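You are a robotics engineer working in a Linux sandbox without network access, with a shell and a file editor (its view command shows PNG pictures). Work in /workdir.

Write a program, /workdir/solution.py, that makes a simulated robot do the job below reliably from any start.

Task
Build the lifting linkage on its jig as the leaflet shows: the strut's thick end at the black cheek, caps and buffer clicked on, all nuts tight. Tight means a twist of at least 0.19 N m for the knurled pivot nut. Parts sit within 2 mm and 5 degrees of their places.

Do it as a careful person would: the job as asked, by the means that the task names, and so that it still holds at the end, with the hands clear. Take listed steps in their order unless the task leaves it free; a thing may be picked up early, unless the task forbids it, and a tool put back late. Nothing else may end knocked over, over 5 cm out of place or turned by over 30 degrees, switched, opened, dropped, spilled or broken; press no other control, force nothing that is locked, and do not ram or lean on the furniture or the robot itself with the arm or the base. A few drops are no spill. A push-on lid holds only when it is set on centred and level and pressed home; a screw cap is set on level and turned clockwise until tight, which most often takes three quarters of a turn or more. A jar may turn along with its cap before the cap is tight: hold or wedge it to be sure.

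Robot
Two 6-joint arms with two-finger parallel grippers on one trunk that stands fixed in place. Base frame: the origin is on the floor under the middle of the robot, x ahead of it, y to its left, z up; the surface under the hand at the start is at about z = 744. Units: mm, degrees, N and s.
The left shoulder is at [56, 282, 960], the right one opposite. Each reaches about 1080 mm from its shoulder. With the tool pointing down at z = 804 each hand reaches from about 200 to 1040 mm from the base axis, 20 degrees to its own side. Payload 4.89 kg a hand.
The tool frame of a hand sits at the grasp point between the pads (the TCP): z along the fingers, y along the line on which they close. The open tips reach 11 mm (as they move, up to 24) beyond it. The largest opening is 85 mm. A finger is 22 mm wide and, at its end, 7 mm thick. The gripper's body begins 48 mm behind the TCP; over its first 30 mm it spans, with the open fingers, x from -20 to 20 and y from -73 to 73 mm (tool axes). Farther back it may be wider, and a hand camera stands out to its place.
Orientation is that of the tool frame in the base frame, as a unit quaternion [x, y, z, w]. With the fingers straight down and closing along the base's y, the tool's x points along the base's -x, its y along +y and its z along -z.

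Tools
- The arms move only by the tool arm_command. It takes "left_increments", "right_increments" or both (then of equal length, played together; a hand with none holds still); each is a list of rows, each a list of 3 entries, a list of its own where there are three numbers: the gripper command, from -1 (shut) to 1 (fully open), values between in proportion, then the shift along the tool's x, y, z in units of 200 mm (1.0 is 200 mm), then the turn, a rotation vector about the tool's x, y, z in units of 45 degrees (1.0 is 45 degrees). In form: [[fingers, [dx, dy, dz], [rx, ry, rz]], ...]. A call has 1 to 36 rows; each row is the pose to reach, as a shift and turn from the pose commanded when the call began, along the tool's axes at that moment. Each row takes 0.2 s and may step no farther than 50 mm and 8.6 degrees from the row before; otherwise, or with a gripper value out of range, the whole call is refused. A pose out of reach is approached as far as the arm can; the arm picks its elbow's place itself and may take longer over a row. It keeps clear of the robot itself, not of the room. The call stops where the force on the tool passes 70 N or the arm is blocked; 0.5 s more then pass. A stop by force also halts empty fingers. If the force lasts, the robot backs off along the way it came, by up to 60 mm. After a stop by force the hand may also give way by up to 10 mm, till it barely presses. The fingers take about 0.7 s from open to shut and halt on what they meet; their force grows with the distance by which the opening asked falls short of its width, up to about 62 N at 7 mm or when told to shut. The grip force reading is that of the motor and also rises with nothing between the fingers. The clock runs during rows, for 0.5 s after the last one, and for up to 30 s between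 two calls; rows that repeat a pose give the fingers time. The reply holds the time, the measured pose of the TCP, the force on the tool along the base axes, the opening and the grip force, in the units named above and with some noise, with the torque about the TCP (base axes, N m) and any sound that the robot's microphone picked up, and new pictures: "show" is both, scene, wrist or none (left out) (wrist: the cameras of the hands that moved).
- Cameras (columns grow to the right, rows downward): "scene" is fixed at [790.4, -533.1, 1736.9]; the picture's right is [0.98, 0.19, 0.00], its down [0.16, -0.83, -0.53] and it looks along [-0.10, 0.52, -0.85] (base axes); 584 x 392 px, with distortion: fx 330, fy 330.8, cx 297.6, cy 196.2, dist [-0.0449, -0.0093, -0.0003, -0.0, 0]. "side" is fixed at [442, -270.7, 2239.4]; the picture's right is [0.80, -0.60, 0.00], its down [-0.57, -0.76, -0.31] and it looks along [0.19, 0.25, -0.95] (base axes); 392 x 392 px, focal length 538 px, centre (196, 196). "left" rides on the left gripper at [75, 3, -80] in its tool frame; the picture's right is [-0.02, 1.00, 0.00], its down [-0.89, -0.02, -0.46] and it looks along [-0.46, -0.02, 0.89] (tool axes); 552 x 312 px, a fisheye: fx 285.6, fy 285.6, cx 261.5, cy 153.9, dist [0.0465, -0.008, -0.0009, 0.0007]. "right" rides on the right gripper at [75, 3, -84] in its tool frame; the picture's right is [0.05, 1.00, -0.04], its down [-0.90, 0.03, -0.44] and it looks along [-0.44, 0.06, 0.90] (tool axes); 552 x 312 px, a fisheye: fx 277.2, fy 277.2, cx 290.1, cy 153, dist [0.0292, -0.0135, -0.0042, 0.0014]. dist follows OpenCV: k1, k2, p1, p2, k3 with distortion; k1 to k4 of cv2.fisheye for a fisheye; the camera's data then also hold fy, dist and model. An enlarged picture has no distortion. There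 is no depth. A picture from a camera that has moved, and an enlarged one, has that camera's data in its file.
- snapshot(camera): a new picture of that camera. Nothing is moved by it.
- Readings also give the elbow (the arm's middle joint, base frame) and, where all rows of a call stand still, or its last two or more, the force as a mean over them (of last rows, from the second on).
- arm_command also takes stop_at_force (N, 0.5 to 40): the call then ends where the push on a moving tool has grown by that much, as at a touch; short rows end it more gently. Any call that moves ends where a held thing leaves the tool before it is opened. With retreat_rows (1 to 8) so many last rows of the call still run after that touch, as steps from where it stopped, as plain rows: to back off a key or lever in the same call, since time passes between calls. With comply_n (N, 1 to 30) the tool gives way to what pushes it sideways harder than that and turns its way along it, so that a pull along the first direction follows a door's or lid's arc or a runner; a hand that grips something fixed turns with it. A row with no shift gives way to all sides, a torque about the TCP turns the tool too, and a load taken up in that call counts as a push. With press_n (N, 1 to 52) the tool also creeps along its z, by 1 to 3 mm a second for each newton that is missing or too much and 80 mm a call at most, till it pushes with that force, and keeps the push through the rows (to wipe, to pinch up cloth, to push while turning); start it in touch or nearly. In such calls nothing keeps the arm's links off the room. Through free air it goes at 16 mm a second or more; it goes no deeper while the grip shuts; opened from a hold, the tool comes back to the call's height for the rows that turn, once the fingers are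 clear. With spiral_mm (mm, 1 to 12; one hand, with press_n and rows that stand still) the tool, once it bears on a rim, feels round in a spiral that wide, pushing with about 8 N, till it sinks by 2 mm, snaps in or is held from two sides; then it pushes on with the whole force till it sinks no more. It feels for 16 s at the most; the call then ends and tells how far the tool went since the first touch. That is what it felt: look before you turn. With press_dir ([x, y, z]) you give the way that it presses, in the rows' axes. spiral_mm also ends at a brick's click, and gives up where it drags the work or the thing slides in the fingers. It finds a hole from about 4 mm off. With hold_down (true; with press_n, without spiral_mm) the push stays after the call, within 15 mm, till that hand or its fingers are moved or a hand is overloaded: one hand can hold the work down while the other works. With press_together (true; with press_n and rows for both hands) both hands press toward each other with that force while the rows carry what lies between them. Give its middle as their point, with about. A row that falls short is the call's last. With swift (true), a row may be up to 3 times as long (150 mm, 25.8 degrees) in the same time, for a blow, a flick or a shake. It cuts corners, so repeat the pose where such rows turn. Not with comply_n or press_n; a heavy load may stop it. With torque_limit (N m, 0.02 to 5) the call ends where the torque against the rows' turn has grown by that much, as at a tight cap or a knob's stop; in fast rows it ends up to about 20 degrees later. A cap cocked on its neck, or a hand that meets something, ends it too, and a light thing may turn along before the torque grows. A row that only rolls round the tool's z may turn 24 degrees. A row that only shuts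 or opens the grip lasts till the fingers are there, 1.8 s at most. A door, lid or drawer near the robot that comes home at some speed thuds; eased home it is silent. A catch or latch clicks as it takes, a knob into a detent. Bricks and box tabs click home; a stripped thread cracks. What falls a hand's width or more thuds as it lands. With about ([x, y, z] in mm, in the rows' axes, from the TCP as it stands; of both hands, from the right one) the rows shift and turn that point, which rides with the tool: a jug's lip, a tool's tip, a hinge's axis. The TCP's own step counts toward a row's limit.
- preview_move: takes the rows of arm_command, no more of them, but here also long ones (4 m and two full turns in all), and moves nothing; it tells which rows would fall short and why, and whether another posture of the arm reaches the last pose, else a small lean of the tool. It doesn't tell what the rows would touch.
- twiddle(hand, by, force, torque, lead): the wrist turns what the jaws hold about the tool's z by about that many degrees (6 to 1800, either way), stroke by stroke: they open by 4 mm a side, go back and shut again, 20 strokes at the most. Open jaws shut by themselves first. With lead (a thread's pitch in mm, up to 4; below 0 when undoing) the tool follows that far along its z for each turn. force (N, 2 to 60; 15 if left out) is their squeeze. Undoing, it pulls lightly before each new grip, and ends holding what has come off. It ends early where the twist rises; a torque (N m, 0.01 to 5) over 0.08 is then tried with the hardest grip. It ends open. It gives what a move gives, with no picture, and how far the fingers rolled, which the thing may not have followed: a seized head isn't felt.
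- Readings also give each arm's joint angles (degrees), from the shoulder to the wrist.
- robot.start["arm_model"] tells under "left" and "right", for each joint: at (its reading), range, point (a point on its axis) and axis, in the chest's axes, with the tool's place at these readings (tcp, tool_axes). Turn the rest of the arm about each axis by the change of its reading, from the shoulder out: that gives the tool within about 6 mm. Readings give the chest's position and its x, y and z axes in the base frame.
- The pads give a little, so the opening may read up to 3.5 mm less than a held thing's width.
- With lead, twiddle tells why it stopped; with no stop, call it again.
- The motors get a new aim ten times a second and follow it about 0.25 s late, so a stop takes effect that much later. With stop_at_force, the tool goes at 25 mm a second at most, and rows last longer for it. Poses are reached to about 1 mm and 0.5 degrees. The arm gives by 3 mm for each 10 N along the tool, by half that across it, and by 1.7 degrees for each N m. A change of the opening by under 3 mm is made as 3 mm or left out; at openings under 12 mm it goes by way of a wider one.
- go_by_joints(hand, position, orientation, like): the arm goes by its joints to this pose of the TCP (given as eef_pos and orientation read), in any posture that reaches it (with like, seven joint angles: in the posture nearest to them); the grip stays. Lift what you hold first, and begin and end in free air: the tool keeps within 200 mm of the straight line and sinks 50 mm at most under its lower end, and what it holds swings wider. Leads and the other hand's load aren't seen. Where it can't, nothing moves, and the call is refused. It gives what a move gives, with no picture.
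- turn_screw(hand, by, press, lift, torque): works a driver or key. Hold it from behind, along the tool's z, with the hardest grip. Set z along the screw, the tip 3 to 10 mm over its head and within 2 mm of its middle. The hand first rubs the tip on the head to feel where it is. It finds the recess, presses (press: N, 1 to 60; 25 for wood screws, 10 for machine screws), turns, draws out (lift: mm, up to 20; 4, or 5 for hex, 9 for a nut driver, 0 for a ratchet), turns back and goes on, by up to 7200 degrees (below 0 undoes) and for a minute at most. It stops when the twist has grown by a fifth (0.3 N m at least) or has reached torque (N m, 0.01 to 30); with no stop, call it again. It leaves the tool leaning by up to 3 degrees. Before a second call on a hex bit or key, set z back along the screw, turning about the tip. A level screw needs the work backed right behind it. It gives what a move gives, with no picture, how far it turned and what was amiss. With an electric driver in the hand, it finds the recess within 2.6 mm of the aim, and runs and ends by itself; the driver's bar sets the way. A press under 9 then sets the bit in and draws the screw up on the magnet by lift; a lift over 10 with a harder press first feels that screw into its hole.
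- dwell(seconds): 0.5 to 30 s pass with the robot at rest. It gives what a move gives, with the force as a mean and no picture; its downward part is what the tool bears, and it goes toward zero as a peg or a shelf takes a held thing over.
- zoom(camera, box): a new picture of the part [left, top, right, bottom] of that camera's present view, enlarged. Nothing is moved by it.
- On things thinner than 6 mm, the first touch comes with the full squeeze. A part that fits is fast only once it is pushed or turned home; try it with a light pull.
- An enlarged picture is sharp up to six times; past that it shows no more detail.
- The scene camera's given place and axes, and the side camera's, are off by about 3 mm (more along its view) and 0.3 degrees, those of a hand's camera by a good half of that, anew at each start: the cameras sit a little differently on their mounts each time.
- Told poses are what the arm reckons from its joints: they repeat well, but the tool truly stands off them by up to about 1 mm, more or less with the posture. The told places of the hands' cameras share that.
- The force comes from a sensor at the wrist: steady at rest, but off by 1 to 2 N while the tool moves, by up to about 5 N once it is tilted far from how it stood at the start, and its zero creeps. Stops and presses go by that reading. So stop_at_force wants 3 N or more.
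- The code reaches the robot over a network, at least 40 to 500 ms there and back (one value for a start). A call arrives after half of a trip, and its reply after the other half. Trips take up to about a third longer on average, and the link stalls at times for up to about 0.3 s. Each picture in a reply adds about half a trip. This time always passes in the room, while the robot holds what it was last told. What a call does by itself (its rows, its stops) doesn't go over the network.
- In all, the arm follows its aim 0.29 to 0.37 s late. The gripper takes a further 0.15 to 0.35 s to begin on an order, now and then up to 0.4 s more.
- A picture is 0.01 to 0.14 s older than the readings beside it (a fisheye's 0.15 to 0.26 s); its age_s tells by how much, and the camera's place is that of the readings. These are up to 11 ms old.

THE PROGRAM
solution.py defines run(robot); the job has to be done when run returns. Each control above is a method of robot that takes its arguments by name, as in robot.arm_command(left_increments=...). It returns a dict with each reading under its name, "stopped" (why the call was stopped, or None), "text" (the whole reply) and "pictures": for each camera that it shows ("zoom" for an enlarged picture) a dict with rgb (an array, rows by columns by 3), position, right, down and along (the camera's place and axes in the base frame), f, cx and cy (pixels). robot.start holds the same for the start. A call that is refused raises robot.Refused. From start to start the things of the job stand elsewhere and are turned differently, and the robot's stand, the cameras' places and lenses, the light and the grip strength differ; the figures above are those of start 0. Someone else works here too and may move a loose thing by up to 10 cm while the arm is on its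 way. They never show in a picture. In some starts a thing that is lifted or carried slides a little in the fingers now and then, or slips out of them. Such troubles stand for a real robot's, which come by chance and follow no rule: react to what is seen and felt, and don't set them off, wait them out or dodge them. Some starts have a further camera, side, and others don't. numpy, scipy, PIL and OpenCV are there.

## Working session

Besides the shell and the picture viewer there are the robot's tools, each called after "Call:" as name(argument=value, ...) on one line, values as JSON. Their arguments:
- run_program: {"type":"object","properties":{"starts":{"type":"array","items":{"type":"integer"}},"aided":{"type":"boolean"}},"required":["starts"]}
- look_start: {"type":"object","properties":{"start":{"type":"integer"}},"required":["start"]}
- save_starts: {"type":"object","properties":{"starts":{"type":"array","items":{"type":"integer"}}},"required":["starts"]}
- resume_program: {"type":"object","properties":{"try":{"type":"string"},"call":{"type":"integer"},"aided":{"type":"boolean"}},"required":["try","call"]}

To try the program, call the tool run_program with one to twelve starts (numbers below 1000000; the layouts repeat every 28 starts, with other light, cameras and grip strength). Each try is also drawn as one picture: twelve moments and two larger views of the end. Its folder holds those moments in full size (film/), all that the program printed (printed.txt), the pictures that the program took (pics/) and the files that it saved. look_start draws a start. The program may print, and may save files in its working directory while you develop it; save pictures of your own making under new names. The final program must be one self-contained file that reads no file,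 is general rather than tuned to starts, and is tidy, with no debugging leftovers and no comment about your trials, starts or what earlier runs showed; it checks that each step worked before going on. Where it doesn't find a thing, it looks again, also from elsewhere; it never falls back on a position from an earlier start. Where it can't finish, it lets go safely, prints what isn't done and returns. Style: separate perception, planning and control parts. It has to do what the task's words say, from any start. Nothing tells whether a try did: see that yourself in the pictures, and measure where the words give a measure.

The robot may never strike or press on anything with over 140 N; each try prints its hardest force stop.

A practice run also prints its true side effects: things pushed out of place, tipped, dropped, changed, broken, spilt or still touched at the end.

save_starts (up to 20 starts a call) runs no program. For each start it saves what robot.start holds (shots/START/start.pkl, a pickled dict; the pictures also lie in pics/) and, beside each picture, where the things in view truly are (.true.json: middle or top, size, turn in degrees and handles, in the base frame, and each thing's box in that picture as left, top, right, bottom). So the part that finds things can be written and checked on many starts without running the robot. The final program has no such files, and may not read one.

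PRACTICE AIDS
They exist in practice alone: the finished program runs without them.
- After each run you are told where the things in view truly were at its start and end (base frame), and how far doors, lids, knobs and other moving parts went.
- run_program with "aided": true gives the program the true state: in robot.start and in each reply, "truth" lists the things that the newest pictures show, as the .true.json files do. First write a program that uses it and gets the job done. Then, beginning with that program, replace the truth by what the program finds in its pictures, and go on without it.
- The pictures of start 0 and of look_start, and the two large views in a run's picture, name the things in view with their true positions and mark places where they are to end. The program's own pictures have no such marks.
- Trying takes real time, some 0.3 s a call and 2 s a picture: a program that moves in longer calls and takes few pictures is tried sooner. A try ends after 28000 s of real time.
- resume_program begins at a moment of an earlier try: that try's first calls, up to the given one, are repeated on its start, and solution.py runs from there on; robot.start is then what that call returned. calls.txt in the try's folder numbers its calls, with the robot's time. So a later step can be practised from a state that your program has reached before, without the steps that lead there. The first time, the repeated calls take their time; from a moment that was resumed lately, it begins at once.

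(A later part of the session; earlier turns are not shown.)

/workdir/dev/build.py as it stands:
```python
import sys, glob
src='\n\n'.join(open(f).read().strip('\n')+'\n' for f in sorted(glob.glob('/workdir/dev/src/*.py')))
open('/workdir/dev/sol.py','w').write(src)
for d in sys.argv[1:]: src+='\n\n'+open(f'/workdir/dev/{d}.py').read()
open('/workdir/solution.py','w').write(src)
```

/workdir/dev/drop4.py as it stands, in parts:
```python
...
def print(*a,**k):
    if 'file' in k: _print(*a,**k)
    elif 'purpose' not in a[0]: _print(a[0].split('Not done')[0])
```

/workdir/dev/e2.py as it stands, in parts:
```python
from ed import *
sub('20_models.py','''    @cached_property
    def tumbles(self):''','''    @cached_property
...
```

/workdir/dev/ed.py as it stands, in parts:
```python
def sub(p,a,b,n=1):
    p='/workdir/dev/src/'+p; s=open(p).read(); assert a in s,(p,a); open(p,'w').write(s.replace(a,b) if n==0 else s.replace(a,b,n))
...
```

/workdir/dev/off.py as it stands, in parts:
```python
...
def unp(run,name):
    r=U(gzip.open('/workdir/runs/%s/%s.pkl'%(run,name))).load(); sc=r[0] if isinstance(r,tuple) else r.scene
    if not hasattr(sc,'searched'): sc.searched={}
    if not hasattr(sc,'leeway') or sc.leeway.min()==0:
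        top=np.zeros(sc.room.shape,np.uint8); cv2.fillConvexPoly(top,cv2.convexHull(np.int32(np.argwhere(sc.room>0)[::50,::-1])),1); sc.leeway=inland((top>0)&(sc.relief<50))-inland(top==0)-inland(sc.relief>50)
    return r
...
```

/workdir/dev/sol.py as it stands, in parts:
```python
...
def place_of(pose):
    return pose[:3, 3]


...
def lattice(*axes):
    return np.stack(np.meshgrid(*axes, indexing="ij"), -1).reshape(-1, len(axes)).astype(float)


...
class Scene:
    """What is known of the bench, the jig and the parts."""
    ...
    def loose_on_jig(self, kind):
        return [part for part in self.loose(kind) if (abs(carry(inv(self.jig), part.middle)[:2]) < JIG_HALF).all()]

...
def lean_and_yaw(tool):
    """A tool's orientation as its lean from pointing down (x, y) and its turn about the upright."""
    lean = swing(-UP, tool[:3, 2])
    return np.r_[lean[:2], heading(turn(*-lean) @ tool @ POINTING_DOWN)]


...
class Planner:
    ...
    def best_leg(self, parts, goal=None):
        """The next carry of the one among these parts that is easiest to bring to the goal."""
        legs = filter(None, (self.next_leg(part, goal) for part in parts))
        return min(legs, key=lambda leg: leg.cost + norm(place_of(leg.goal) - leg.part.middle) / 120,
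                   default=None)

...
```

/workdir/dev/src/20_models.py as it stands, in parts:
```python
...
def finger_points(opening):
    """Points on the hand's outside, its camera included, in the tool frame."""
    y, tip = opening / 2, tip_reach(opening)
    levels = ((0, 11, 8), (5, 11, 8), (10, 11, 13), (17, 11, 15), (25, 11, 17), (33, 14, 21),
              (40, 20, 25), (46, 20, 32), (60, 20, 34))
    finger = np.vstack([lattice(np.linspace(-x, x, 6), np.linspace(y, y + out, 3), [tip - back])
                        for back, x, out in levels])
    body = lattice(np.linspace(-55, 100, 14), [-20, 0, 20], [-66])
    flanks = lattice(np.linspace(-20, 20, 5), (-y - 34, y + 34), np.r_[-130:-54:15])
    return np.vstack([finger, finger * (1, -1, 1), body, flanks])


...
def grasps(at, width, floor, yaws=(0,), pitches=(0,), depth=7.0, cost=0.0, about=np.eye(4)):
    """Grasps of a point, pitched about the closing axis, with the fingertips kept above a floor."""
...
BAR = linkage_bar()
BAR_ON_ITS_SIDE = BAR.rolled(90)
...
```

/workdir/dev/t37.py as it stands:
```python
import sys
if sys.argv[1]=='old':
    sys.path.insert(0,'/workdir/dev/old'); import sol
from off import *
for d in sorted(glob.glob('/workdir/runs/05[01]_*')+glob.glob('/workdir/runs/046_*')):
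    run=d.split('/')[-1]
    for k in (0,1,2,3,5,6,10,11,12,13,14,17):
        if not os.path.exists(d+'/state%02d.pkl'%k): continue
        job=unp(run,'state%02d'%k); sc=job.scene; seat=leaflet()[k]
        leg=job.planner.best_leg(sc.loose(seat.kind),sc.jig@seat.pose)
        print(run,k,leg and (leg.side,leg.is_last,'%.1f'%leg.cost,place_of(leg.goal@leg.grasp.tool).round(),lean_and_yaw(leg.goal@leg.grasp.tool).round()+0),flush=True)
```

```bash
cd /workdir && tail -52 runs/055_start15/log.txt | grep -v "^   F" | cut -c1-200 | head -40; for s in 20 23 24 26 12; do echo "== $s"; grep -E "LEG .* linkage|INJECT|TROUBLE|suspect " runs/055_start$s/log.txt | grep -v -E "no way|on purpose" | cut -c1-120; done
```

```text
    suspect [826.0, -241.0, 780.0]
  #714 arm r rows 16  t 1579.3 r15 p [818.7, -183.9, 1031.8] F [0.2, 0.7, -0.5] M [-0.08, 0.03, 0.0] o 84.8 0.1 
  #716 arm r rows 15  t 1583.2 r2 p [770.7, -238.5, 1032.9] F [0.0, 0.9, -0.5] M [-0.08, 0.02, 0.0] o 84.8 0.0 
  #718 arm r rows 15  t 1587.0 r2 p [813.8, -295.6, 1032.0] F [0.2, 1.5, -1.3] M [-0.2, 0.05, 0.01] o 84.8 0.1 
    suspect [669.0, -430.0, 782.0]
  #720 arm r rows 25  t 1602.6 r7 p [661.7, -373.3, 1034.8] F [0.2, 0.6, -0.8] M [-0.08, 0.05, 0.01] o 84.8 0.1 
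  #722 arm r rows 15  t 1606.5 r2 p [611.8, -426.0, 1034.6] F [0.4, 1.4, -0.6] M [-0.19, 0.09, 0.01] o 84.8 0.0 
  #724 arm r rows 15  t 1610.4 r2 p [656.1, -485.2, 1034.7] F [-0.3, 1.1, -0.9] M [-0.14, -0.01, 0.02] o 84.8 0.1 
    suspect [936.0, -355.0, 783.0]
  #726 arm r rows 22  t 1625.3 r7 p [897.7, -295.7, 1032.7] F [0.1, 0.8, -0.4] M [-0.09, 0.02, 0.0] o 84.8 0.1 
  #728 arm r rows 12  t 1628.7 r2 p [880.2, -353.1, 1035.5] F [-0.1, 1.8, -1.1] M [-0.22, 0.0, 0.01] o 84.8 0.1 
  #730 arm r rows 16  t 1632.8 r2 p [915.4, -460.3, 1017.3] F [0.5, 1.9, 0.2] M [-0.27, 0.11, 0.03] o 84.8 0.1 
    suspect [953.0, -3.0, 773.0]
  #732 arm r rows 22  t 1646.6 r7 p [821.0, 77.0, 981.7] F [-0.9, 1.6, 0.1] M [-0.14, -0.11, -0.06] o 84.8 0.0 
  #734 arm r rows 10  t 1649.5 r1 p [845.4, 0.8, 1008.5] F [0.0, 1.2, -1.0] M [-0.13, -0.01, -0.01] o 84.8 0.1 
  #736 arm r rows 17  t 1653.8 r2 p [926.0, -143.5, 987.8] F [-0.2, 1.6, 0.6] M [-0.25, 0.01, -0.03] o 84.8 0.1 
  #738 arm r rows 18  t 1670.6 r8 p [420.4, -561.1, 1087.9] F [0.9, 1.0, -0.1] M [-0.13, 0.15, 0.01] o 84.8 0.1 
 LEG left linkage bar stop cost 85.6 w 22 [ 768. -131.  786.] [-10. -38.  63.] -> [711.8  22.1 753.2] [-47.   8. -10.]
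  #739 arm l rows 25  t 1676.3 r3 p [725.8, -211.5, 964.6] F [1.4, 1.3, 1.1] M [-0.18, 0.21, -0.15] o 85.3 0.0 
  #742 arm l rows 8  t 1679.6 r2 p [748.2, -125.6, 870.3] F [1.5, 0.5, 1.5] M [-0.09, 0.25, -0.11] o 28.9 0.2 
  #745 arm l rows 5  t 1681.8 r1 p [748.9, -125.4, 827.4] F [1.2, 1.0, 2.2] M [-0.13, 0.28, -0.14] o 28.9 0.0 
  #748 arm l rows 6 {'stop_at_force': 6.0} t 1684.3 r1 p [759.9, -132.8, 810.0] F [1.8, 1.0, 1.5] M [-0.15, 0.3, -0.14] o 28.9 0.0 
  #749 arm l rows 2  t 1685.7 r2 p [759.5, -132.5, 810.4] F [1.0, 1.3, 1.4] M [-0.15, 0.28, -0.12] o 22.1 37.6 
  #752 arm l rows 5  t 1688.0 r3 p [759.5, -132.7, 835.3] F [1.6, 0.7, -3.1] M [-0.07, 0.31, -0.13] o 22.1 37.6 
  #754 arm l rows 19  t 1693.3 r4 p [713.5, 32.3, 813.1] F [1.0, 2.2, 2.3] M [0.09, 0.05, -0.05] o 27.6 0.0 
INJECT drop at [713.5  32.3 813.1]
TROUBLE Trouble ('the left arm was stopped (dropped on purpose)',)
  #755 arm l rows 2  t 1694.4 r1 p [713.5, 32.3, 813.1] F [1.0, 2.3, 2.5] M [0.1, 0.05, -0.04] o 27.6 0.0 
  #756 arm l rows 5  t 1696.1 r1 p [717.5, 58.1, 836.3] F [1.0, 2.9, 1.8] M [-0.04, 0.05, -0.05] o 27.6 0.1 
  #757 arm l rows 12  t 1699.2 r2 p [620.2, -55.3, 1041.9] F [0.4, 0.5, 0.4] M [-0.05, 0.06, 0.0] o 85.3 0.1 
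  #759 arm l rows 8  t 1701.6 r1 p [620.6, 84.0, 1042.9] F [0.2, -0.1, 0.7] M [0.0, -0.01, 0.01] o 85.3 0.1 
  #761 arm l rows 8  t 1704.1 r1 p [730.3, 14.6, 1041.7] F [0.4, 0.8, 0.9] M [-0.09, 0.03, 0.05] o 85.3 0.1 
   SUSPECTS 762
    suspect [716.0, 8.0, 760.0]
  #763 arm l rows 16  t 1719.5 r7 p [710.9, 78.8, 1004.3] F [0.9, -0.1, 1.5] M [0.0, 0.09, 0.0] o 85.3 0.1 
  #765 arm l rows 15  t 1723.4 r2 p [645.6, 15.4, 1004.1] F [1.1, 0.5, 0.8] M [-0.07, 0.14, -0.01] o 85.3 0.0 
  #767 arm l rows 14  t 1727.1 r2 p [696.4, -61.6, 1004.8] F [0.2, 0.1, 0.8] M [-0.02, 0.0, 0.0] o 85.3 0.0 
  #769 arm l rows 19  t 1741.8 r7 p [420.4, 559.8, 1088.4] F [0.6, -0.5, 1.1] M [0.06, 0.06, -0.01] o 85.3 0.0 
END real 2167 cpu 511 mem 548
== 20
 LEG left linkage bar last cost 6.1 w 26 [589. 233. 731.] [-0. -2. 87.] -> [770.8  60.3 751.6] [-0.  0. 90.]
INJECT drop at [680.3 146.1 846.8]
    suspect [569.0, 183.0, 741.0]
 LEG left linkage bar last cost 6.2 w 26 [570. 182. 732.] [-0. -3. 83.] -> [770.8  60.3 751.6] [-0.  0. 90.]
INJECT drop at [623.5 149.5 829. ]
    suspect [610.0, 161.0, 741.0]
 LEG left linkage bar last cost 6.5 w 26 [610. 161. 731.] [-0. -2. 87.] -> [770.8  60.3 751.6] [-0.  0. 90.]
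INJECT drop at [681.4 115.3 846.9]
    suspect [581.0, 137.0, 741.0]
 LEG left linkage bar last cost 6.5 w 26 [582. 137. 732.] [  0.  -5. -87.] -> [770.8  60.3 751.6] [-0.  0. 90.]
 LEG left linkage bar last cost 5.4 w 26 [519. 258. 731.] [ 0.  1. 79.] -> [686.8  60.6 751.6] [-0.  0. 90.]
INJECT drop at [687.   61.  847.2]
    suspect [612.0, 74.0, 742.0]
 LEG left linkage bar last cost 6.8 w 26 [612.  73. 732.] [  0.  -5. -86.] -> [686.8  60.6 751.6] [-0.  0. 90.]
INJECT drop at [680.9  62.2 847.2]
    suspect [650.0, 73.0, 769.0]
 LEG left linkage bar last cost 6.6 w 26 [652.  72. 754.] [  1. -11.  49.] -> [686.8  60.6 751.6] [-0.  0. 90.]
INJECT drop at [664.2  66.8 843.1]
    suspect [657.0, 71.0, 779.0]
 LEG left linkage bar last cost 6.4 w 26 [658.  73. 755.] [ 9. -3. 59.] -> [686.8  60.6 751.6] [-0.  0. 90.]
== 23
TROUBLE Trouble ('the pinned column cheek is not where it was seen',)
    suspect [972.0, -138.0, 741.0]
 LEG left linkage bar last cost 5.6 w 26 [650. 274. 738.] [  0.  -0. -78.] -> [889.6 146.2 758.5] [  0.  -0. -78.]
INJECT drop at [852.2 165.7 855.3]
    suspect [802.0, 180.0, 778.0]
 LEG left linkage bar stop cost 81.6 w 22 [796. 180. 777.] [  8. -24. -86.] -> [739.7 359.6 748.3] [47. 10. 12.]
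INJECT drop at [753.  313.6 880.5]
    suspect [756.0, 362.0, 747.0]
 LEG left linkage bar last cost 5.3 w 26 [756. 361. 738.] [-1. -0. 19.] -> [889.6 146.2 758.5] [  0.  -0. -78.]
INJECT drop at [858.7 195.8 854.1]
    suspect [867.0, 241.0, 777.0]
    suspect [869.0, 240.0, 777.0]
    suspect [774.0, 118.0, 772.0]
    suspect [868.0, 239.0, 785.0]
 LEG left linkage bar stop cost 97.8 w 22 [884. 236. 772.] [ -4.  18. -53.] -> [714.6 476.9 748.3] [-28.  39. -54.]
    suspect [709.0, 473.0, 747.0]
 LEG left linkage bar last cost 5.6 w 26 [575. 279. 738.] [  0.   1. -78.] -> [889.6 146.2 758.5] [  0.  -0. -78.]
 LEG left linkage bar last cost 4.5 w 26 [708. 472. 738.] [ -1.   2. -55.] -> [807.5 128.6 758.5] [  0.  -0. -78.]
INJECT drop at [755.1 310.5 853.6]
    suspect [755.0, 360.0, 774.0]
 LEG left linkage bar stop cost 74.1 w 22 [749. 350. 775.] [ -6.  -6. -51.] -> [634.9 275.8 748.3] [ 30. -37. -51.]
INJECT drop at [627.7 269.  808.2]
    suspect [624.0, 270.0, 750.0]
 LEG left linkage bar stop cost 72.6 w 22 [632. 275. 754.] [ -1.   2. -63.] -> [661.5 342.8 748.3] [-47. -10.  12.]
INJECT drop at [660.1 352.8 811.4]
    suspect [667.0, 338.0, 751.0]
 LEG left linkage bar stop cost 72.2 w 22 [664. 348. 754.] [-2. -0. 17.] -> [681.  347.  748.3] [-47. -10.  12.]
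    suspect [683.0, 340.0, 747.0]
 LEG left linkage bar last cost 3.8 w 26 [683. 340. 738.] [ 1.  0. 11.] -> [807.5 128.6 758.5] [  0.  -0. -78.]
== 24
TROUBLE Trouble ('the right arm was stopped (stopped in row 13 (right hand): the held thing left the tool)',)
    suspect [651.0, -122.0, 750.0]
    suspect [709.0, -282.0, 750.0]
TROUBLE Trouble ('the flanged bush is not where it was seen',)
    suspect [537.0, 26.0, 753.0]
 LEG left linkage bar last cost 4.9 w 26 [524. 228. 742.] [  0.   1. -69.] -> [800.3  34.6 762.2] [  0.  -0. -84.]
INJECT drop at [610.5 167.6 815.9]
    suspect [586.0, 177.0, 751.0]
 LEG left linkage bar last cost 7.3 w 26 [587. 177. 742.] [  0.  -2. -88.] -> [800.3  34.6 762.2] [  0.  -0. -84.]
INJECT drop at [728.6  81.2 857.5]
    suspect [669.0, 92.0, 774.0]
 LEG left linkage bar stop cost 75.6 w 22 [680.  92. 774.] [  2.   3. -73.] -> [ 744.4 -212.8  752. ] [-48.  -5.   6.]
INJECT drop at [704.9 -51.1 854.4]
    suspect [691.0, -27.0, 766.0]
 LEG right linkage bar stop cost 75.1 w 22 [700. -22. 767.] [ -4.  -1. -44.] -> [ 744.4 -212.8  752. ] [-48.  -5.   6.]
    suspect [754.0, -206.0, 751.0]
 LEG right linkage bar last cost 6.2 w 26 [ 754. -206.  742.] [-1. -0.  8.] -> [800.3  34.6 762.2] [  0.  -0. -84.]
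 LEG left linkage bar last cost 16.4 w 26 [633. 216. 742.] [ 0. -0. 92.] -> [716.8  25.6 762.2] [  0.  -0. -84.]
INJECT drop at [688.3  83.  834.3]
    suspect [651.0, 98.0, 786.0]
 LEG left linkage bar last cost 5.6 w 26 [654.  99. 765.] [  1.  -9. -14.] -> [716.8  25.6 762.2] [  0.  -0. -84.]
INJECT drop at [692.6  53.2 840.6]
    suspect [644.0, 60.0, 760.0]
 LEG left linkage bar last cost 5.4 w 26 [643.  59. 750.] [ -3.  -1. -64.] -> [716.8  25.6 762.2] [  0.  -0. -84.]
INJECT drop at [716.4  26.4 860.6]
    suspect [719.0, 26.0, 785.0]
 LEG left linkage bar last cost 6.3 w 26 [718.  26. 774.] [  2.   3. -84.] -> [716.8  25.6 762.2] [  0.  -0. -84.]
== 26
TROUBLE Trouble ('the pinned column cheek is not where it was seen',)
    suspect [726.0, 369.0, 744.0]
 LEG left linkage bar last cost 5.3 w 26 [590. 247. 741.] [ 0. -0. 78.] -> [775.9  63.4 761.8] [ -0.  -0. -84.]
INJECT drop at [705.2 133.6 832.8]
    suspect [469.0, 258.0, 777.0]
    suspect [466.0, 279.0, 778.0]
    suspect [458.0, 135.0, 767.0]
    suspect [701.0, 140.0, 790.0]
 LEG left linkage bar last cost 7.5 w 26 [697. 143. 774.] [  3. -13. -14.] -> [775.9  63.4 761.8] [ -0.  -0. -84.]
INJECT drop at [774.9  64.3 857.4]
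    suspect [771.0, 81.0, 776.0]
 LEG left linkage bar stop cost 80.0 w 22 [763.  80. 774.] [  7. -22. -73.] -> [688.1 295.2 751.5] [48.  5.  6.]
INJECT drop at [691.2 283.8 890.3]
    suspect [690.0, 318.0, 751.0]
 LEG left linkage bar last cost 4.2 w 26 [690. 318. 741.] [ 1.  0. 15.] -> [775.9  63.4 761.8] [ -0.  -0. -84.]
 LEG left linkage bar last cost 5.5 w 26 [467. 227. 742.] [ -0.   4. -83.] -> [692.4  54.2 761.8] [ -0.  -0. -84.]
INJECT drop at [623.6 107.8 821.7]
    suspect [583.0, 135.0, 751.0]
 LEG left linkage bar last cost 5.1 w 26 [581. 134. 741.] [  0.  -1. -82.] -> [692.4  54.2 761.8] [ -0.  -0. -84.]
INJECT drop at [629.  100.5 838. ]
    suspect [606.0, 120.0, 751.0]
 LEG left linkage bar last cost 5.4 w 26 [606. 120. 741.] [  0.  -2. -80.] -> [692.4  54.2 761.8] [ -0.  -0. -84.]
INJECT drop at [692.7  54.9 857. ]
    suspect [694.0, 54.0, 776.0]
== 12
 LEG right linkage bar last cost 4.9 w 26 [632. 165. 739.] [-0. -0. 76.] -> [759.7 -95.  759.6] [ 0. -0. 80.]
INJECT drop at [731.2 -39.4 855.6]
    suspect [642.0, -53.0, 769.0]
 LEG right linkage bar last cost 5.5 w 26 [642. -52. 763.] [ 8. -5. 39.] -> [759.7 -95.  759.6] [ 0. -0. 80.]
INJECT drop at [725.8 -83.6 866.2]
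    suspect [894.0, 119.0, 800.0]
    suspect [659.0, -27.0, 784.0]
 LEG right linkage bar last cost 6.0 w 26 [660. -25. 765.] [ -2. -12.  27.] -> [759.7 -95.  759.6] [ 0. -0. 80.]
INJECT drop at [701.5 -57.1 850.6]
    suspect [621.0, -59.0, 775.0]
 LEG right linkage bar last cost 5.5 w 26 [623. -60. 760.] [ -1. -10.  31.] -> [759.7 -95.  759.6] [ 0. -0. 80.]
 LEG right linkage bar last cost 4.8 w 26 [543. 103. 739.] [ 0.  1. 80.] -> [676.9 -80.8 759.6] [ 0. -0. 80.]
INJECT drop at [603.9  19.  798.8]
    suspect [585.0, 46.0, 748.0]
 LEG right linkage bar last cost 5.2 w 26 [586.  46. 740.] [-1. -4. 79.] -> [676.9 -80.8 759.6] [ 0. -0. 80.]
INJECT drop at [676.4 -80.6 855.3]
    suspect [554.0, -67.0, 755.0]
 LEG left linkage bar stop cost 73.4 w 22 [544. -62. 755.] [-0. -3. 81.] -> [640.5 168.9 749.4] [-47.   8. -10.]
INJECT drop at [640.3 180.2 814. ]
    suspect [637.0, 189.0, 754.0]
 LEG left linkage bar stop cost 72.2 w 22 [636. 178. 755.] [ 1. -0. -5.] -> [640.5 168.9 749.4] [ 47.  -8. -10.]
    suspect [643.0, 186.0, 748.0]
 LEG left linkage bar last cost 3.9 w 26 [643. 186. 739.] [ 1. -0. -9.] -> [676.9 -80.8 759.6] [ 0. -0. 80.]
```

```bash
cd /workdir/dev && python3 - <<'E'
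from ed import *
M='20_models.py'
sub(M,'''    return np.vstack([finger, finger * (1, -1, 1), body, flanks])''','''    wrist = lattice((-40, 40), (-40, 40), (-240, -200, -160))
    return np.vstack([finger, finger * (1, -1, 1), body, flanks, wrist])''')
E
python3 build.py; timeout 560 python3 t37.py new > o1.txt 2>&1; wc -l o0.txt o1.txt; diff o0.txt o1.txt; python3 - <<'E'
from off import *
for run,a in (('055_start15','adv353'),('055_start1','adv349'),('055_start15','adv295')):
    job=unp(run,a); sc=job.scene; seat=job.todo[0]; t=time.time()
    part=sc.loose_on_jig(BAR)[0]; leg=job.planner.best_leg([part],sc.jig@seat.pose); tool=leg.goal@leg.grasp.tool
    print(place_of(tool),lean_and_yaw(tool),leg.cost,place_of(leg.grasp.tool),time.time()-t)
E
cat drv.py; grep -c INJECT ../runs/055_*/log.txt
```

```text
  168 o0.txt
  168 o1.txt
  336 total
[ 704.19 -494.03  776.9 ] [47.3  -8.14 -9.77] 75.51330793512362 [ -0.   -23.26  11.  ] 4.244556188583374
[ 586.08 -311.6   773.  ] [-47.36  -7.83   9.39] 144.03128764940686 [-60.    29.26  11.  ] 5.120081901550293
[ 865.27 -501.46  776.9 ] [47.3  -8.14 -9.77] 76.43487447041926 [ -0.   -23.26  11.  ] 3.759941339492798
def go(robot):
    job=restore(robot,'/workdir/runs/036_start56/state00.pkl',56)
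    sc=job.scene; L=job.todo
    for k,spot in enumerate(((560,-430),(620,600))):
      try:
        part=min(sc.loose(NUT),key=lambda p:norm(p.middle[:2]-spot)); side='left' if spot[1]>0 else 'right'
        job.call_on(side); f=job.fitters[side]; h=f.hand
        g=NUT.grasps[0]; part.pose=shift(*place_of(part.pose))
        f.pick(Leg(part,side,g,np.eye(4),part.pose,False,0)); f.lift()
        goal=shift(*job.planner._open_spots(part)[0]+(0,0,14))@turn(y=90)@shift(z=-6)
        log('goal tool',lean_and_yaw(f.holding_at(goal)))
        f.set_down(goal); log('TIPPED',k)
        job.find_anew(part)
        for _ in range(4):
            part=sc.loose(NUT)[-1]; log('  tilt',tilt_of(part.pose))
            if not part.is_toppled: break
            leg=job.planner.best_leg([part])
            if leg is None: break
            try: job.carry(leg,L[14])
            except Trouble: pass
      except Trouble: job.withdraw()
    job.withdraw()
../runs/055_start1/log.txt:1
../runs/055_start12/log.txt:6
../runs/055_start15/log.txt:6
../runs/055_start20/log.txt:6
../runs/055_start23/log.txt:6
../runs/055_start24/log.txt:6
../runs/055_start26/log.txt:6
```

```bash
cd /workdir/dev && cp -r src src_v056 && python3 build.py dbg
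```

```text
(no output)
```

Call:
run_program(starts=[83,88,90,91,93,95,98])

```text
start 83: the program ran to its end; ended at 1179 s after 630 calls; force stops 0; side effects: none; picture: runs/056_start83/film.png
truly, at the start (base frame, mm): pinned column cheek middle [782.0, 38.0, 773.0], turned -116.0 degrees; outer column cheek middle [825.0, 174.0, 762.0], turned -158.0 degrees; flanged bush middle [555.0, -194.0, 758.0], turned 44.0 degrees; flanged bush middle [493.0, -262.0, 758.0], turned -101.0 degrees; pinned head cheek middle [624.0, -462.0, 773.0], turned -71.0 degrees; outer head cheek middle [717.0, -590.0, 762.0], turned -138.0 degrees; flanged bush middle [454.0, -441.0, 758.0], turned 117.0 degrees; flanged bush middle [539.0, -326.0, 758.0], turned -118.0 degrees; gas strut middle [413.0, -327.0, 765.0], turned -110.0 degrees; linkage bar middle [520.0, 72.0, 756.0], turned -104.0 degrees; linkage bar middle [595.0, 100.0, 756.0], turned -105.0 degrees; eye cap middle [449.0, -559.0, 750.0], turned 96.0 degrees; knurled pivot nut middle [493.0, -345.0, 751.0], turned 65.0 degrees; knurled pivot nut middle [733.0, 214.0, 751.0], turned -18.0 degrees; eye cap middle [580.0, -533.0, 750.0], turned -148.0 degrees; knurled pivot nut middle [559.0, 306.0, 751.0], turned -7.0 degrees
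truly, at the end (base frame, mm): pinned column cheek middle [712.0, -55.0, 783.0], turned -103.0 degrees; outer column cheek middle [712.0, -55.0, 793.0], turned -103.0 degrees; flanged bush middle [753.0, -65.0, 776.0], turned 46.0 degrees; flanged bush middle [671.0, -46.0, 776.0], turned -129.0 degrees; pinned head cheek middle [650.0, -328.0, 783.0], turned -103.0 degrees; outer head cheek middle [650.0, -328.0, 793.0], turned -103.0 degrees; flanged bush middle [609.0, -319.0, 776.0], turned 119.0 degrees; flanged bush middle [691.0, -337.0, 776.0], turned -130.0 degrees; gas strut middle [681.0, -192.0, 774.0], turned -98.0 degrees; linkage bar middle [640.0, -182.0, 777.0], turned -103.0 degrees; linkage bar middle [723.0, -201.0, 777.0], turned -103.0 degrees; eye cap middle [664.0, -313.0, 783.0], turned 68.0 degrees; knurled pivot nut middle [672.0, -46.0, 803.0], turned 62.0 degrees; knurled pivot nut middle [753.0, -65.0, 803.0], turned -27.0 degrees; eye cap middle [699.0, -71.0, 783.0], turned 124.0 degrees; knurled pivot nut middle [609.0, -319.0, 803.0], turned -12.0 degrees
The knurled pivot nut on the rear column pin is tight: it took 0.51 N m.
The knurled pivot nut on the front column pin is tight: it took 0.30 N m.
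The knurled pivot nut on the rear head pin is tight: it took 0.53 N m.
The knurled pivot nut on the front head pin is tight: it took 0.35 N m.
The linkage is built.

start 88: the program ran to its end; ended at 1474 s after 694 calls; force stops 0; side effects: none; picture: runs/056_start88/film.png
truly, at the start (base frame, mm): pinned column cheek middle [922.0, 187.0, 770.0], turned -108.0 degrees; outer column cheek middle [661.0, -438.0, 758.0], turned -19.0 degrees; flanged bush middle [572.0, -70.0, 755.0], turned -84.0 degrees; flanged bush middle [543.0, -226.0, 755.0], turned 97.0 degrees; pinned head cheek middle [642.0, -299.0, 770.0], turned 74.0 degrees; outer head cheek middle [860.0, 331.0, 758.0], turned 137.0 degrees; flanged bush middle [553.0, -109.0, 755.0], turned -104.0 degrees; flanged bush middle [448.0, -419.0, 755.0], turned 60.0 degrees; gas strut middle [474.0, -195.0, 762.0], turned -106.0 degrees; linkage bar middle [570.0, 196.0, 753.0], turned -114.0 degrees; linkage bar middle [643.0, 137.0, 753.0], turned -98.0 degrees; eye cap middle [605.0, -127.0, 747.0], turned 164.0 degrees; knurled pivot nut middle [739.0, 326.0, 748.0], turned 169.0 degrees; knurled pivot nut middle [657.0, 461.0, 748.0], turned -4.0 degrees; eye cap middle [489.0, -385.0, 747.0], turned -166.0 degrees; knurled pivot nut middle [532.0, -304.0, 748.0], turned 66.0 degrees
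truly, at the end (base frame, mm): pinned column cheek middle [761.0, 79.0, 780.0], turned -102.0 degrees; outer column cheek middle [760.0, 79.0, 789.0], turned -102.0 degrees; flanged bush middle [801.0, 70.0, 773.0], turned -139.0 degrees; flanged bush middle [745.0, -205.0, 773.0], turned 71.0 degrees; pinned head cheek middle [704.0, -196.0, 780.0], turned -102.0 degrees; outer head cheek middle [705.0, -196.0, 789.0], turned 78.0 degrees; flanged bush middle [719.0, 87.0, 773.0], turned -136.0 degrees; flanged bush middle [663.0, -187.0, 773.0], turned 49.0 degrees; gas strut middle [733.0, -59.0, 771.0], turned -97.0 degrees; linkage bar middle [774.0, -67.0, 774.0], turned -102.0 degrees; linkage bar middle [692.0, -50.0, 774.0], turned -102.0 degrees; eye cap middle [747.0, 63.0, 780.0], turned 92.0 degrees; knurled pivot nut middle [802.0, 70.0, 799.0], turned 167.0 degrees; knurled pivot nut middle [719.0, 87.0, 799.0], turned -7.0 degrees; eye cap middle [718.0, -180.0, 780.0], turned -175.0 degrees; knurled pivot nut middle [745.0, -204.0, 799.0], turned 62.0 degrees
Setback with the gas strut on the studs: the right arm was stopped (stopped in row 8 (right hand): the held thing left the tool).
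The knurled pivot nut on the rear column pin is tight: it took 0.38 N m.
Setback with the knurled pivot nut on the front column pin: the knurled pivot nut is not where it was seen.
The knurled pivot nut on the front column pin is tight: it took 0.34 N m.
The knurled pivot nut on the rear head pin is tight: it took 0.47 N m.
The knurled pivot nut on the front head pin is tight: it took 0.43 N m.
The linkage is built.

start 90: the program ran to its end; ended at 1375 s after 664 calls; force stops 0; side effects: none; picture: runs/056_start90/film.png
truly, at the start (base frame, mm): pinned column cheek middle [890.0, 132.0, 775.0], turned 87.0 degrees; outer column cheek middle [935.0, 239.0, 762.0], turned 16.0 degrees; flanged bush middle [631.0, -420.0, 760.0], turned -55.0 degrees; flanged bush middle [720.0, -365.0, 760.0], turned -142.0 degrees; pinned head cheek middle [803.0, -431.0, 775.0], turned 58.0 degrees; outer head cheek middle [746.0, -543.0, 762.0], turned -22.0 degrees; flanged bush middle [594.0, -121.0, 760.0], turned -61.0 degrees; flanged bush middle [695.0, -108.0, 760.0], turned 99.0 degrees; gas strut middle [583.0, -306.0, 767.0], turned -117.0 degrees; linkage bar middle [675.0, 54.0, 758.0], turned -107.0 degrees; linkage bar middle [743.0, 92.0, 758.0], turned -108.0 degrees; eye cap middle [795.0, 395.0, 752.0], turned 95.0 degrees; knurled pivot nut middle [670.0, -293.0, 753.0], turned -88.0 degrees; knurled pivot nut middle [747.0, 314.0, 753.0], turned -86.0 degrees; eye cap middle [630.0, -354.0, 752.0], turned -79.0 degrees; knurled pivot nut middle [544.0, -484.0, 753.0], turned -147.0 degrees
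truly, at the end (base frame, mm): pinned column cheek middle [877.0, 8.0, 785.0], turned -104.0 degrees; outer column cheek middle [877.0, 8.0, 794.0], turned 75.0 degrees; flanged bush middle [768.0, -253.0, 778.0], turned -39.0 degrees; flanged bush middle [849.0, -274.0, 778.0], turned 174.0 degrees; pinned head cheek middle [808.0, -263.0, 785.0], turned -104.0 degrees; outer head cheek middle [808.0, -263.0, 794.0], turned -104.0 degrees; flanged bush middle [836.0, 19.0, 778.0], turned -105.0 degrees; flanged bush middle [917.0, -2.0, 778.0], turned 115.0 degrees; gas strut middle [842.0, -127.0, 776.0], turned -99.0 degrees; linkage bar middle [802.0, -117.0, 779.0], turned -104.0 degrees; linkage bar middle [883.0, -138.0, 779.0], turned -104.0 degrees; eye cap middle [822.0, -249.0, 785.0], turned 65.0 degrees; knurled pivot nut middle [836.0, 19.0, 804.0], turned -95.0 degrees; knurled pivot nut middle [918.0, -2.0, 804.0], turned -118.0 degrees; eye cap middle [863.0, -7.0, 785.0], turned -3.0 degrees; knurled pivot nut middle [767.0, -253.0, 804.0], turned -151.0 degrees
Setback with the pinned head cheek in its pocket: the pinned head cheek is not where it was seen.
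The knurled pivot nut on the rear column pin is tight: it took 0.34 N m.
The knurled pivot nut on the front column pin is tight: it took 0.51 N m.
The knurled pivot nut on the rear head pin is tight: it took 0.35 N m.
The knurled pivot nut on the front head pin is tight: it took 0.34 N m.
The linkage is built.

start 91: the program ran to its end; ended at 1798 s after 824 calls; force stops 0; side effects: none; picture: runs/056_start91/film.png
truly, at the start (base frame, mm): pinned column cheek middle [911.0, -341.0, 773.0], turned -95.0 degrees; outer column cheek middle [923.0, 311.0, 761.0], turned 36.0 degrees; flanged bush middle [810.0, 160.0, 758.0], turned 64.0 degrees; flanged bush middle [728.0, -79.0, 758.0], turned -93.0 degrees; pinned head cheek middle [920.0, 190.0, 773.0], turned 74.0 degrees; outer head cheek middle [900.0, -462.0, 761.0], turned 95.0 degrees; flanged bush middle [729.0, -151.0, 758.0], turned 40.0 degrees; flanged bush middle [754.0, -346.0, 758.0], turned 146.0 degrees; gas strut middle [646.0, -230.0, 765.0], turned -95.0 degrees; linkage bar middle [656.0, 133.0, 756.0], turned -101.0 degrees; linkage bar middle [740.0, 127.0, 756.0], turned -98.0 degrees; eye cap middle [666.0, 337.0, 750.0], turned 25.0 degrees; knurled pivot nut middle [731.0, -236.0, 751.0], turned 109.0 degrees; knurled pivot nut middle [925.0, 431.0, 751.0], turned -32.0 degrees; eye cap middle [723.0, -280.0, 750.0], turned -11.0 degrees; knurled pivot nut middle [606.0, -426.0, 751.0], turned -3.0 degrees
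truly, at the end (base frame, mm): pinned column cheek middle [870.0, 63.0, 783.0], turned -94.0 degrees; outer column cheek middle [870.0, 64.0, 792.0], turned 86.0 degrees; flanged bush middle [912.0, 61.0, 776.0], turned 60.0 degrees; flanged bush middle [828.0, 66.0, 776.0], turned -85.0 degrees; pinned head cheek middle [853.0, -216.0, 783.0], turned -94.0 degrees; outer head cheek middle [853.0, -216.0, 792.0], turned 86.0 degrees; flanged bush middle [895.0, -219.0, 776.0], turned 20.0 degrees; flanged bush middle [811.0, -213.0, 776.0], turned 146.0 degrees; gas strut middle [861.0, -76.0, 774.0], turned -89.0 degrees; linkage bar middle [820.0, -74.0, 777.0], turned -94.0 degrees; linkage bar middle [904.0, -79.0, 777.0], turned -94.0 degrees; eye cap middle [859.0, 46.0, 783.0], turned -39.0 degrees; knurled pivot nut middle [828.0, 66.0, 802.0], turned 117.0 degrees; knurled pivot nut middle [912.0, 61.0, 802.0], turned -65.0 degrees; eye cap middle [864.0, -199.0, 783.0], turned 165.0 degrees; knurled pivot nut middle [894.0, -219.0, 802.0], turned -18.0 degrees
Setback with the pinned head cheek in its pocket: the right arm was stopped (stopped in row 14 (right hand): the held thing left the tool).
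Setback with the eye cap on the head stud: the right arm was stopped (stopped in row 8 (right hand): the held thing left the tool).
Setback with the linkage bar on the front bushes: the linkage bar is not where it was seen.
Setback with the outer head cheek on its pins: the right arm was stopped (stopped in row 10 (right hand): the held thing left the tool).
The knurled pivot nut on the rear column pin is tight: it took 0.65 N m.
The knurled pivot nut on the front column pin is tight: it took 0.73 N m.
The knurled pivot nut on the rear head pin is tight: it took 0.57 N m.
The knurled pivot nut on the front head pin is tight: it took 0.64 N m.
The linkage is built.

start 93: the program ran to its end; ended at 1148 s after 626 calls; force stops 0; side effects: none; picture: runs/056_start93/film.png
truly, at the start (base frame, mm): pinned column cheek middle [768.0, 204.0, 765.0], turned 86.0 degrees; outer column cheek middle [829.0, 296.0, 752.0], turned -86.0 degrees; flanged bush middle [660.0, -148.0, 749.0], turned -152.0 degrees; flanged bush middle [643.0, -202.0, 749.0], turned 159.0 degrees; pinned head cheek middle [856.0, -330.0, 765.0], turned -85.0 degrees; outer head cheek middle [800.0, -489.0, 752.0], turned -6.0 degrees; flanged bush middle [546.0, -395.0, 749.0], turned -16.0 degrees; flanged bush middle [574.0, -549.0, 749.0], turned 54.0 degrees; gas strut middle [594.0, -239.0, 756.0], turned -94.0 degrees; linkage bar middle [574.0, 159.0, 747.0], turned -91.0 degrees; linkage bar middle [643.0, 76.0, 747.0], turned -94.0 degrees; eye cap middle [702.0, -415.0, 741.0], turned -95.0 degrees; knurled pivot nut middle [652.0, 304.0, 742.0], turned 21.0 degrees; knurled pivot nut middle [681.0, 369.0, 742.0], turned 123.0 degrees; eye cap middle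 [666.0, -364.0, 741.0], turned 58.0 degrees; knurled pivot nut middle [792.0, -393.0, 742.0], turned 3.0 degrees
truly, at the end (base frame, mm): pinned column cheek middle [812.0, 53.0, 775.0], turned -93.0 degrees; outer column cheek middle [811.0, 53.0, 784.0], turned -92.0 degrees; flanged bush middle [853.0, 51.0, 767.0], turned -169.0 degrees; flanged bush middle [769.0, 55.0, 767.0], turned 141.0 degrees; pinned head cheek middle [801.0, -227.0, 775.0], turned -92.0 degrees; outer head cheek middle [801.0, -227.0, 784.0], turned -92.0 degrees; flanged bush middle [843.0, -229.0, 767.0], turned -33.0 degrees; flanged bush middle [759.0, -225.0, 767.0], turned 52.0 degrees; gas strut middle [806.0, -87.0, 765.0], turned -87.0 degrees; linkage bar middle [764.0, -85.0, 768.0], turned -92.0 degrees; linkage bar middle [848.0, -89.0, 769.0], turned -92.0 degrees; eye cap middle [812.0, -210.0, 775.0], turned -113.0 degrees; knurled pivot nut middle [854.0, 51.0, 794.0], turned -8.0 degrees; knurled pivot nut middle [770.0, 55.0, 794.0], turned 107.0 degrees; eye cap middle [801.0, 35.0, 775.0], turned -5.0 degrees; knurled pivot nut middle [843.0, -229.0, 794.0], turned -8.0 degrees
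Setback with the outer head cheek on its pins: the right arm was stopped (stopped in row 6 (right hand): the held thing left the tool).
The knurled pivot nut on the rear column pin is tight: it took 0.73 N m.
The knurled pivot nut on the front column pin is tight: it took 0.56 N m.
The knurled pivot nut on the rear head pin is tight: it took 0.80 N m.
The knurled pivot nut on the front head pin is tight: it took 0.66 N m.
The linkage is built.

start 95: the program ran to its end; ended at 1600 s after 747 calls; force stops 0; side effects: none; picture: runs/056_start95/film.png
truly, at the start (base frame, mm): pinned column cheek middle [700.0, 358.0, 772.0], turned -65.0 degrees; outer column cheek middle [713.0, 477.0, 759.0], turned -68.0 degrees; flanged bush middle [842.0, -291.0, 756.0], turned 46.0 degrees; flanged bush middle [984.0, -70.0, 756.0], turned 64.0 degrees; pinned head cheek middle [834.0, -182.0, 772.0], turned -80.0 degrees; outer head cheek middle [936.0, -262.0, 759.0], turned 75.0 degrees; flanged bush middle [562.0, 43.0, 756.0], turned -66.0 degrees; flanged bush middle [681.0, -312.0, 756.0], turned -177.0 degrees; gas strut middle [603.0, -131.0, 763.0], turned -74.0 degrees; linkage bar middle [548.0, 292.0, 754.0], turned 99.0 degrees; linkage bar middle [666.0, 105.0, 754.0], turned -67.0 degrees; eye cap middle [840.0, -342.0, 748.0], turned 44.0 degrees; knurled pivot nut middle [618.0, 601.0, 749.0], turned 14.0 degrees; knurled pivot nut middle [689.0, -87.0, 749.0], turned -174.0 degrees; eye cap middle [747.0, -133.0, 748.0], turned 13.0 degrees; knurled pivot nut middle [756.0, -302.0, 749.0], turned -112.0 degrees
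truly, at the end (base frame, mm): pinned column cheek middle [769.0, 237.0, 782.0], turned -78.0 degrees; outer column cheek middle [769.0, 237.0, 791.0], turned -78.0 degrees; flanged bush middle [871.0, -27.0, 774.0], turned 28.0 degrees; pinned head cheek middle [829.0, -36.0, 782.0], turned -78.0 degrees; outer head cheek middle [829.0, -36.0, 791.0], turned 102.0 degrees; flanged bush middle [810.0, 246.0, 774.0], turned -68.0 degrees; flanged bush middle [728.0, 228.0, 774.0], turned -149.0 degrees; gas strut middle [799.0, 100.0, 772.0], turned -73.0 degrees; linkage bar middle [759.0, 91.0, 775.0], turned 103.0 degrees; linkage bar middle [841.0, 109.0, 775.0], turned -77.0 degrees; eye cap middle [835.0, -17.0, 781.0], turned -4.0 degrees; knurled pivot nut middle [788.0, -45.0, 801.0], turned 5.0 degrees; knurled pivot nut middle [728.0, 228.0, 801.0], turned 177.0 degrees; eye cap middle [763.0, 217.0, 781.0], turned -20.0 degrees; knurled pivot nut middle [870.0, -28.0, 801.0], turned -162.0 degrees; knurled pivot nut middle [810.0, 246.0, 801.0], turned 110.0 degrees
Setback with the eye cap on the column stud: the eye cap is not where it was seen.
The knurled pivot nut on the rear column pin is tight: it took 0.38 N m.
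The knurled pivot nut on the front column pin is tight: it took 0.38 N m.
Setback with the knurled pivot nut on the rear head pin: the right arm was stopped (stopped in row 14 (right hand): the held thing left the tool).
Setback with the knurled pivot nut on the rear head pin: the right arm was stopped (stopped in row 8 (right hand): the held thing left the tool).
The knurled pivot nut on the rear head pin is tight: it took 0.35 N m.
The knurled pivot nut on the front head pin is tight: it took 0.37 N m.
The linkage is built.

start 98: the program ran to its end; ended at 1289 s after 639 calls; force stops 0; side effects: none; picture: runs/056_start98/film.png
truly, at the start (base frame, mm): pinned column cheek middle [977.0, -45.0, 763.0], turned 111.0 degrees; outer column cheek middle [785.0, 497.0, 750.0], turned -77.0 degrees; flanged bush middle [641.0, 171.0, 747.0], turned 113.0 degrees; flanged bush middle [680.0, 85.0, 747.0], turned -3.0 degrees; pinned head cheek middle [786.0, 418.0, 763.0], turned -94.0 degrees; outer head cheek middle [882.0, -185.0, 750.0], turned -96.0 degrees; flanged bush middle [540.0, -25.0, 747.0], turned 64.0 degrees; flanged bush middle [714.0, -211.0, 747.0], turned 3.0 degrees; gas strut middle [603.0, -55.0, 754.0], turned -95.0 degrees; linkage bar middle [517.0, 287.0, 745.0], turned -77.0 degrees; linkage bar middle [607.0, 342.0, 745.0], turned -90.0 degrees; eye cap middle [740.0, -272.0, 739.0], turned 72.0 degrees; knurled pivot nut middle [715.0, -108.0, 740.0], turned 80.0 degrees; knurled pivot nut middle [764.0, -88.0, 740.0], turned -90.0 degrees; eye cap middle [445.0, 526.0, 739.0], turned -25.0 degrees; knurled pivot nut middle [469.0, 581.0, 740.0], turned 19.0 degrees
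truly, at the end (base frame, mm): pinned column cheek middle [753.0, 283.0, 773.0], turned -79.0 degrees; outer column cheek middle [753.0, 283.0, 782.0], turned -79.0 degrees; flanged bush middle [794.0, 291.0, 765.0], turned 139.0 degrees; flanged bush middle [711.0, 275.0, 765.0], turned -22.0 degrees; pinned head cheek middle [806.0, 8.0, 773.0], turned -79.0 degrees; outer head cheek middle [806.0, 9.0, 782.0], turned -79.0 degrees; flanged bush middle [847.0, 16.0, 765.0], turned 60.0 degrees; flanged bush middle [765.0, 1.0, 765.0], turned -1.0 degrees; gas strut middle [779.0, 146.0, 763.0], turned -74.0 degrees; linkage bar middle [821.0, 153.0, 766.0], turned -79.0 degrees; linkage bar middle [738.0, 138.0, 767.0], turned 101.0 degrees; eye cap middle [812.0, 28.0, 773.0], turned 67.0 degrees; knurled pivot nut middle [712.0, 275.0, 792.0], turned 58.0 degrees; knurled pivot nut middle [847.0, 16.0, 792.0], turned -26.0 degrees; eye cap middle [746.0, 264.0, 773.0], turned -105.0 degrees; knurled pivot nut middle [794.0, 291.0, 792.0], turned 12.0 degrees
The knurled pivot nut on the rear column pin is tight: it took 0.31 N m.
The knurled pivot nut on the front column pin is tight: it took 0.31 N m.
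The knurled pivot nut on the rear head pin is tight: it took 0.44 N m.
The knurled pivot nut on the front head pin is tight: it took 0.31 N m.
The linkage is built.
```

```bash
cd /workdir && python3 dev/build.py && wc -l solution.py && grep -n -i -E "debug|log\(|pickle|open\(|trial|start [0-9]|run [0-9]" solution.py | head -20; python3 -m pyflakes solution.py 2>&1 | head; python3 -c "import ast;ast.parse(open('solution.py').read());print('ok')"
```

```text
2256 solution.py
947:        shades = np.log(np.float32(cv2.medianBlur(np.uint8(np.clip(200 * total / count, 1, 255)), 7)))
1503:        def is_open(slide):
python3.13: No module named pyflakes
ok
```

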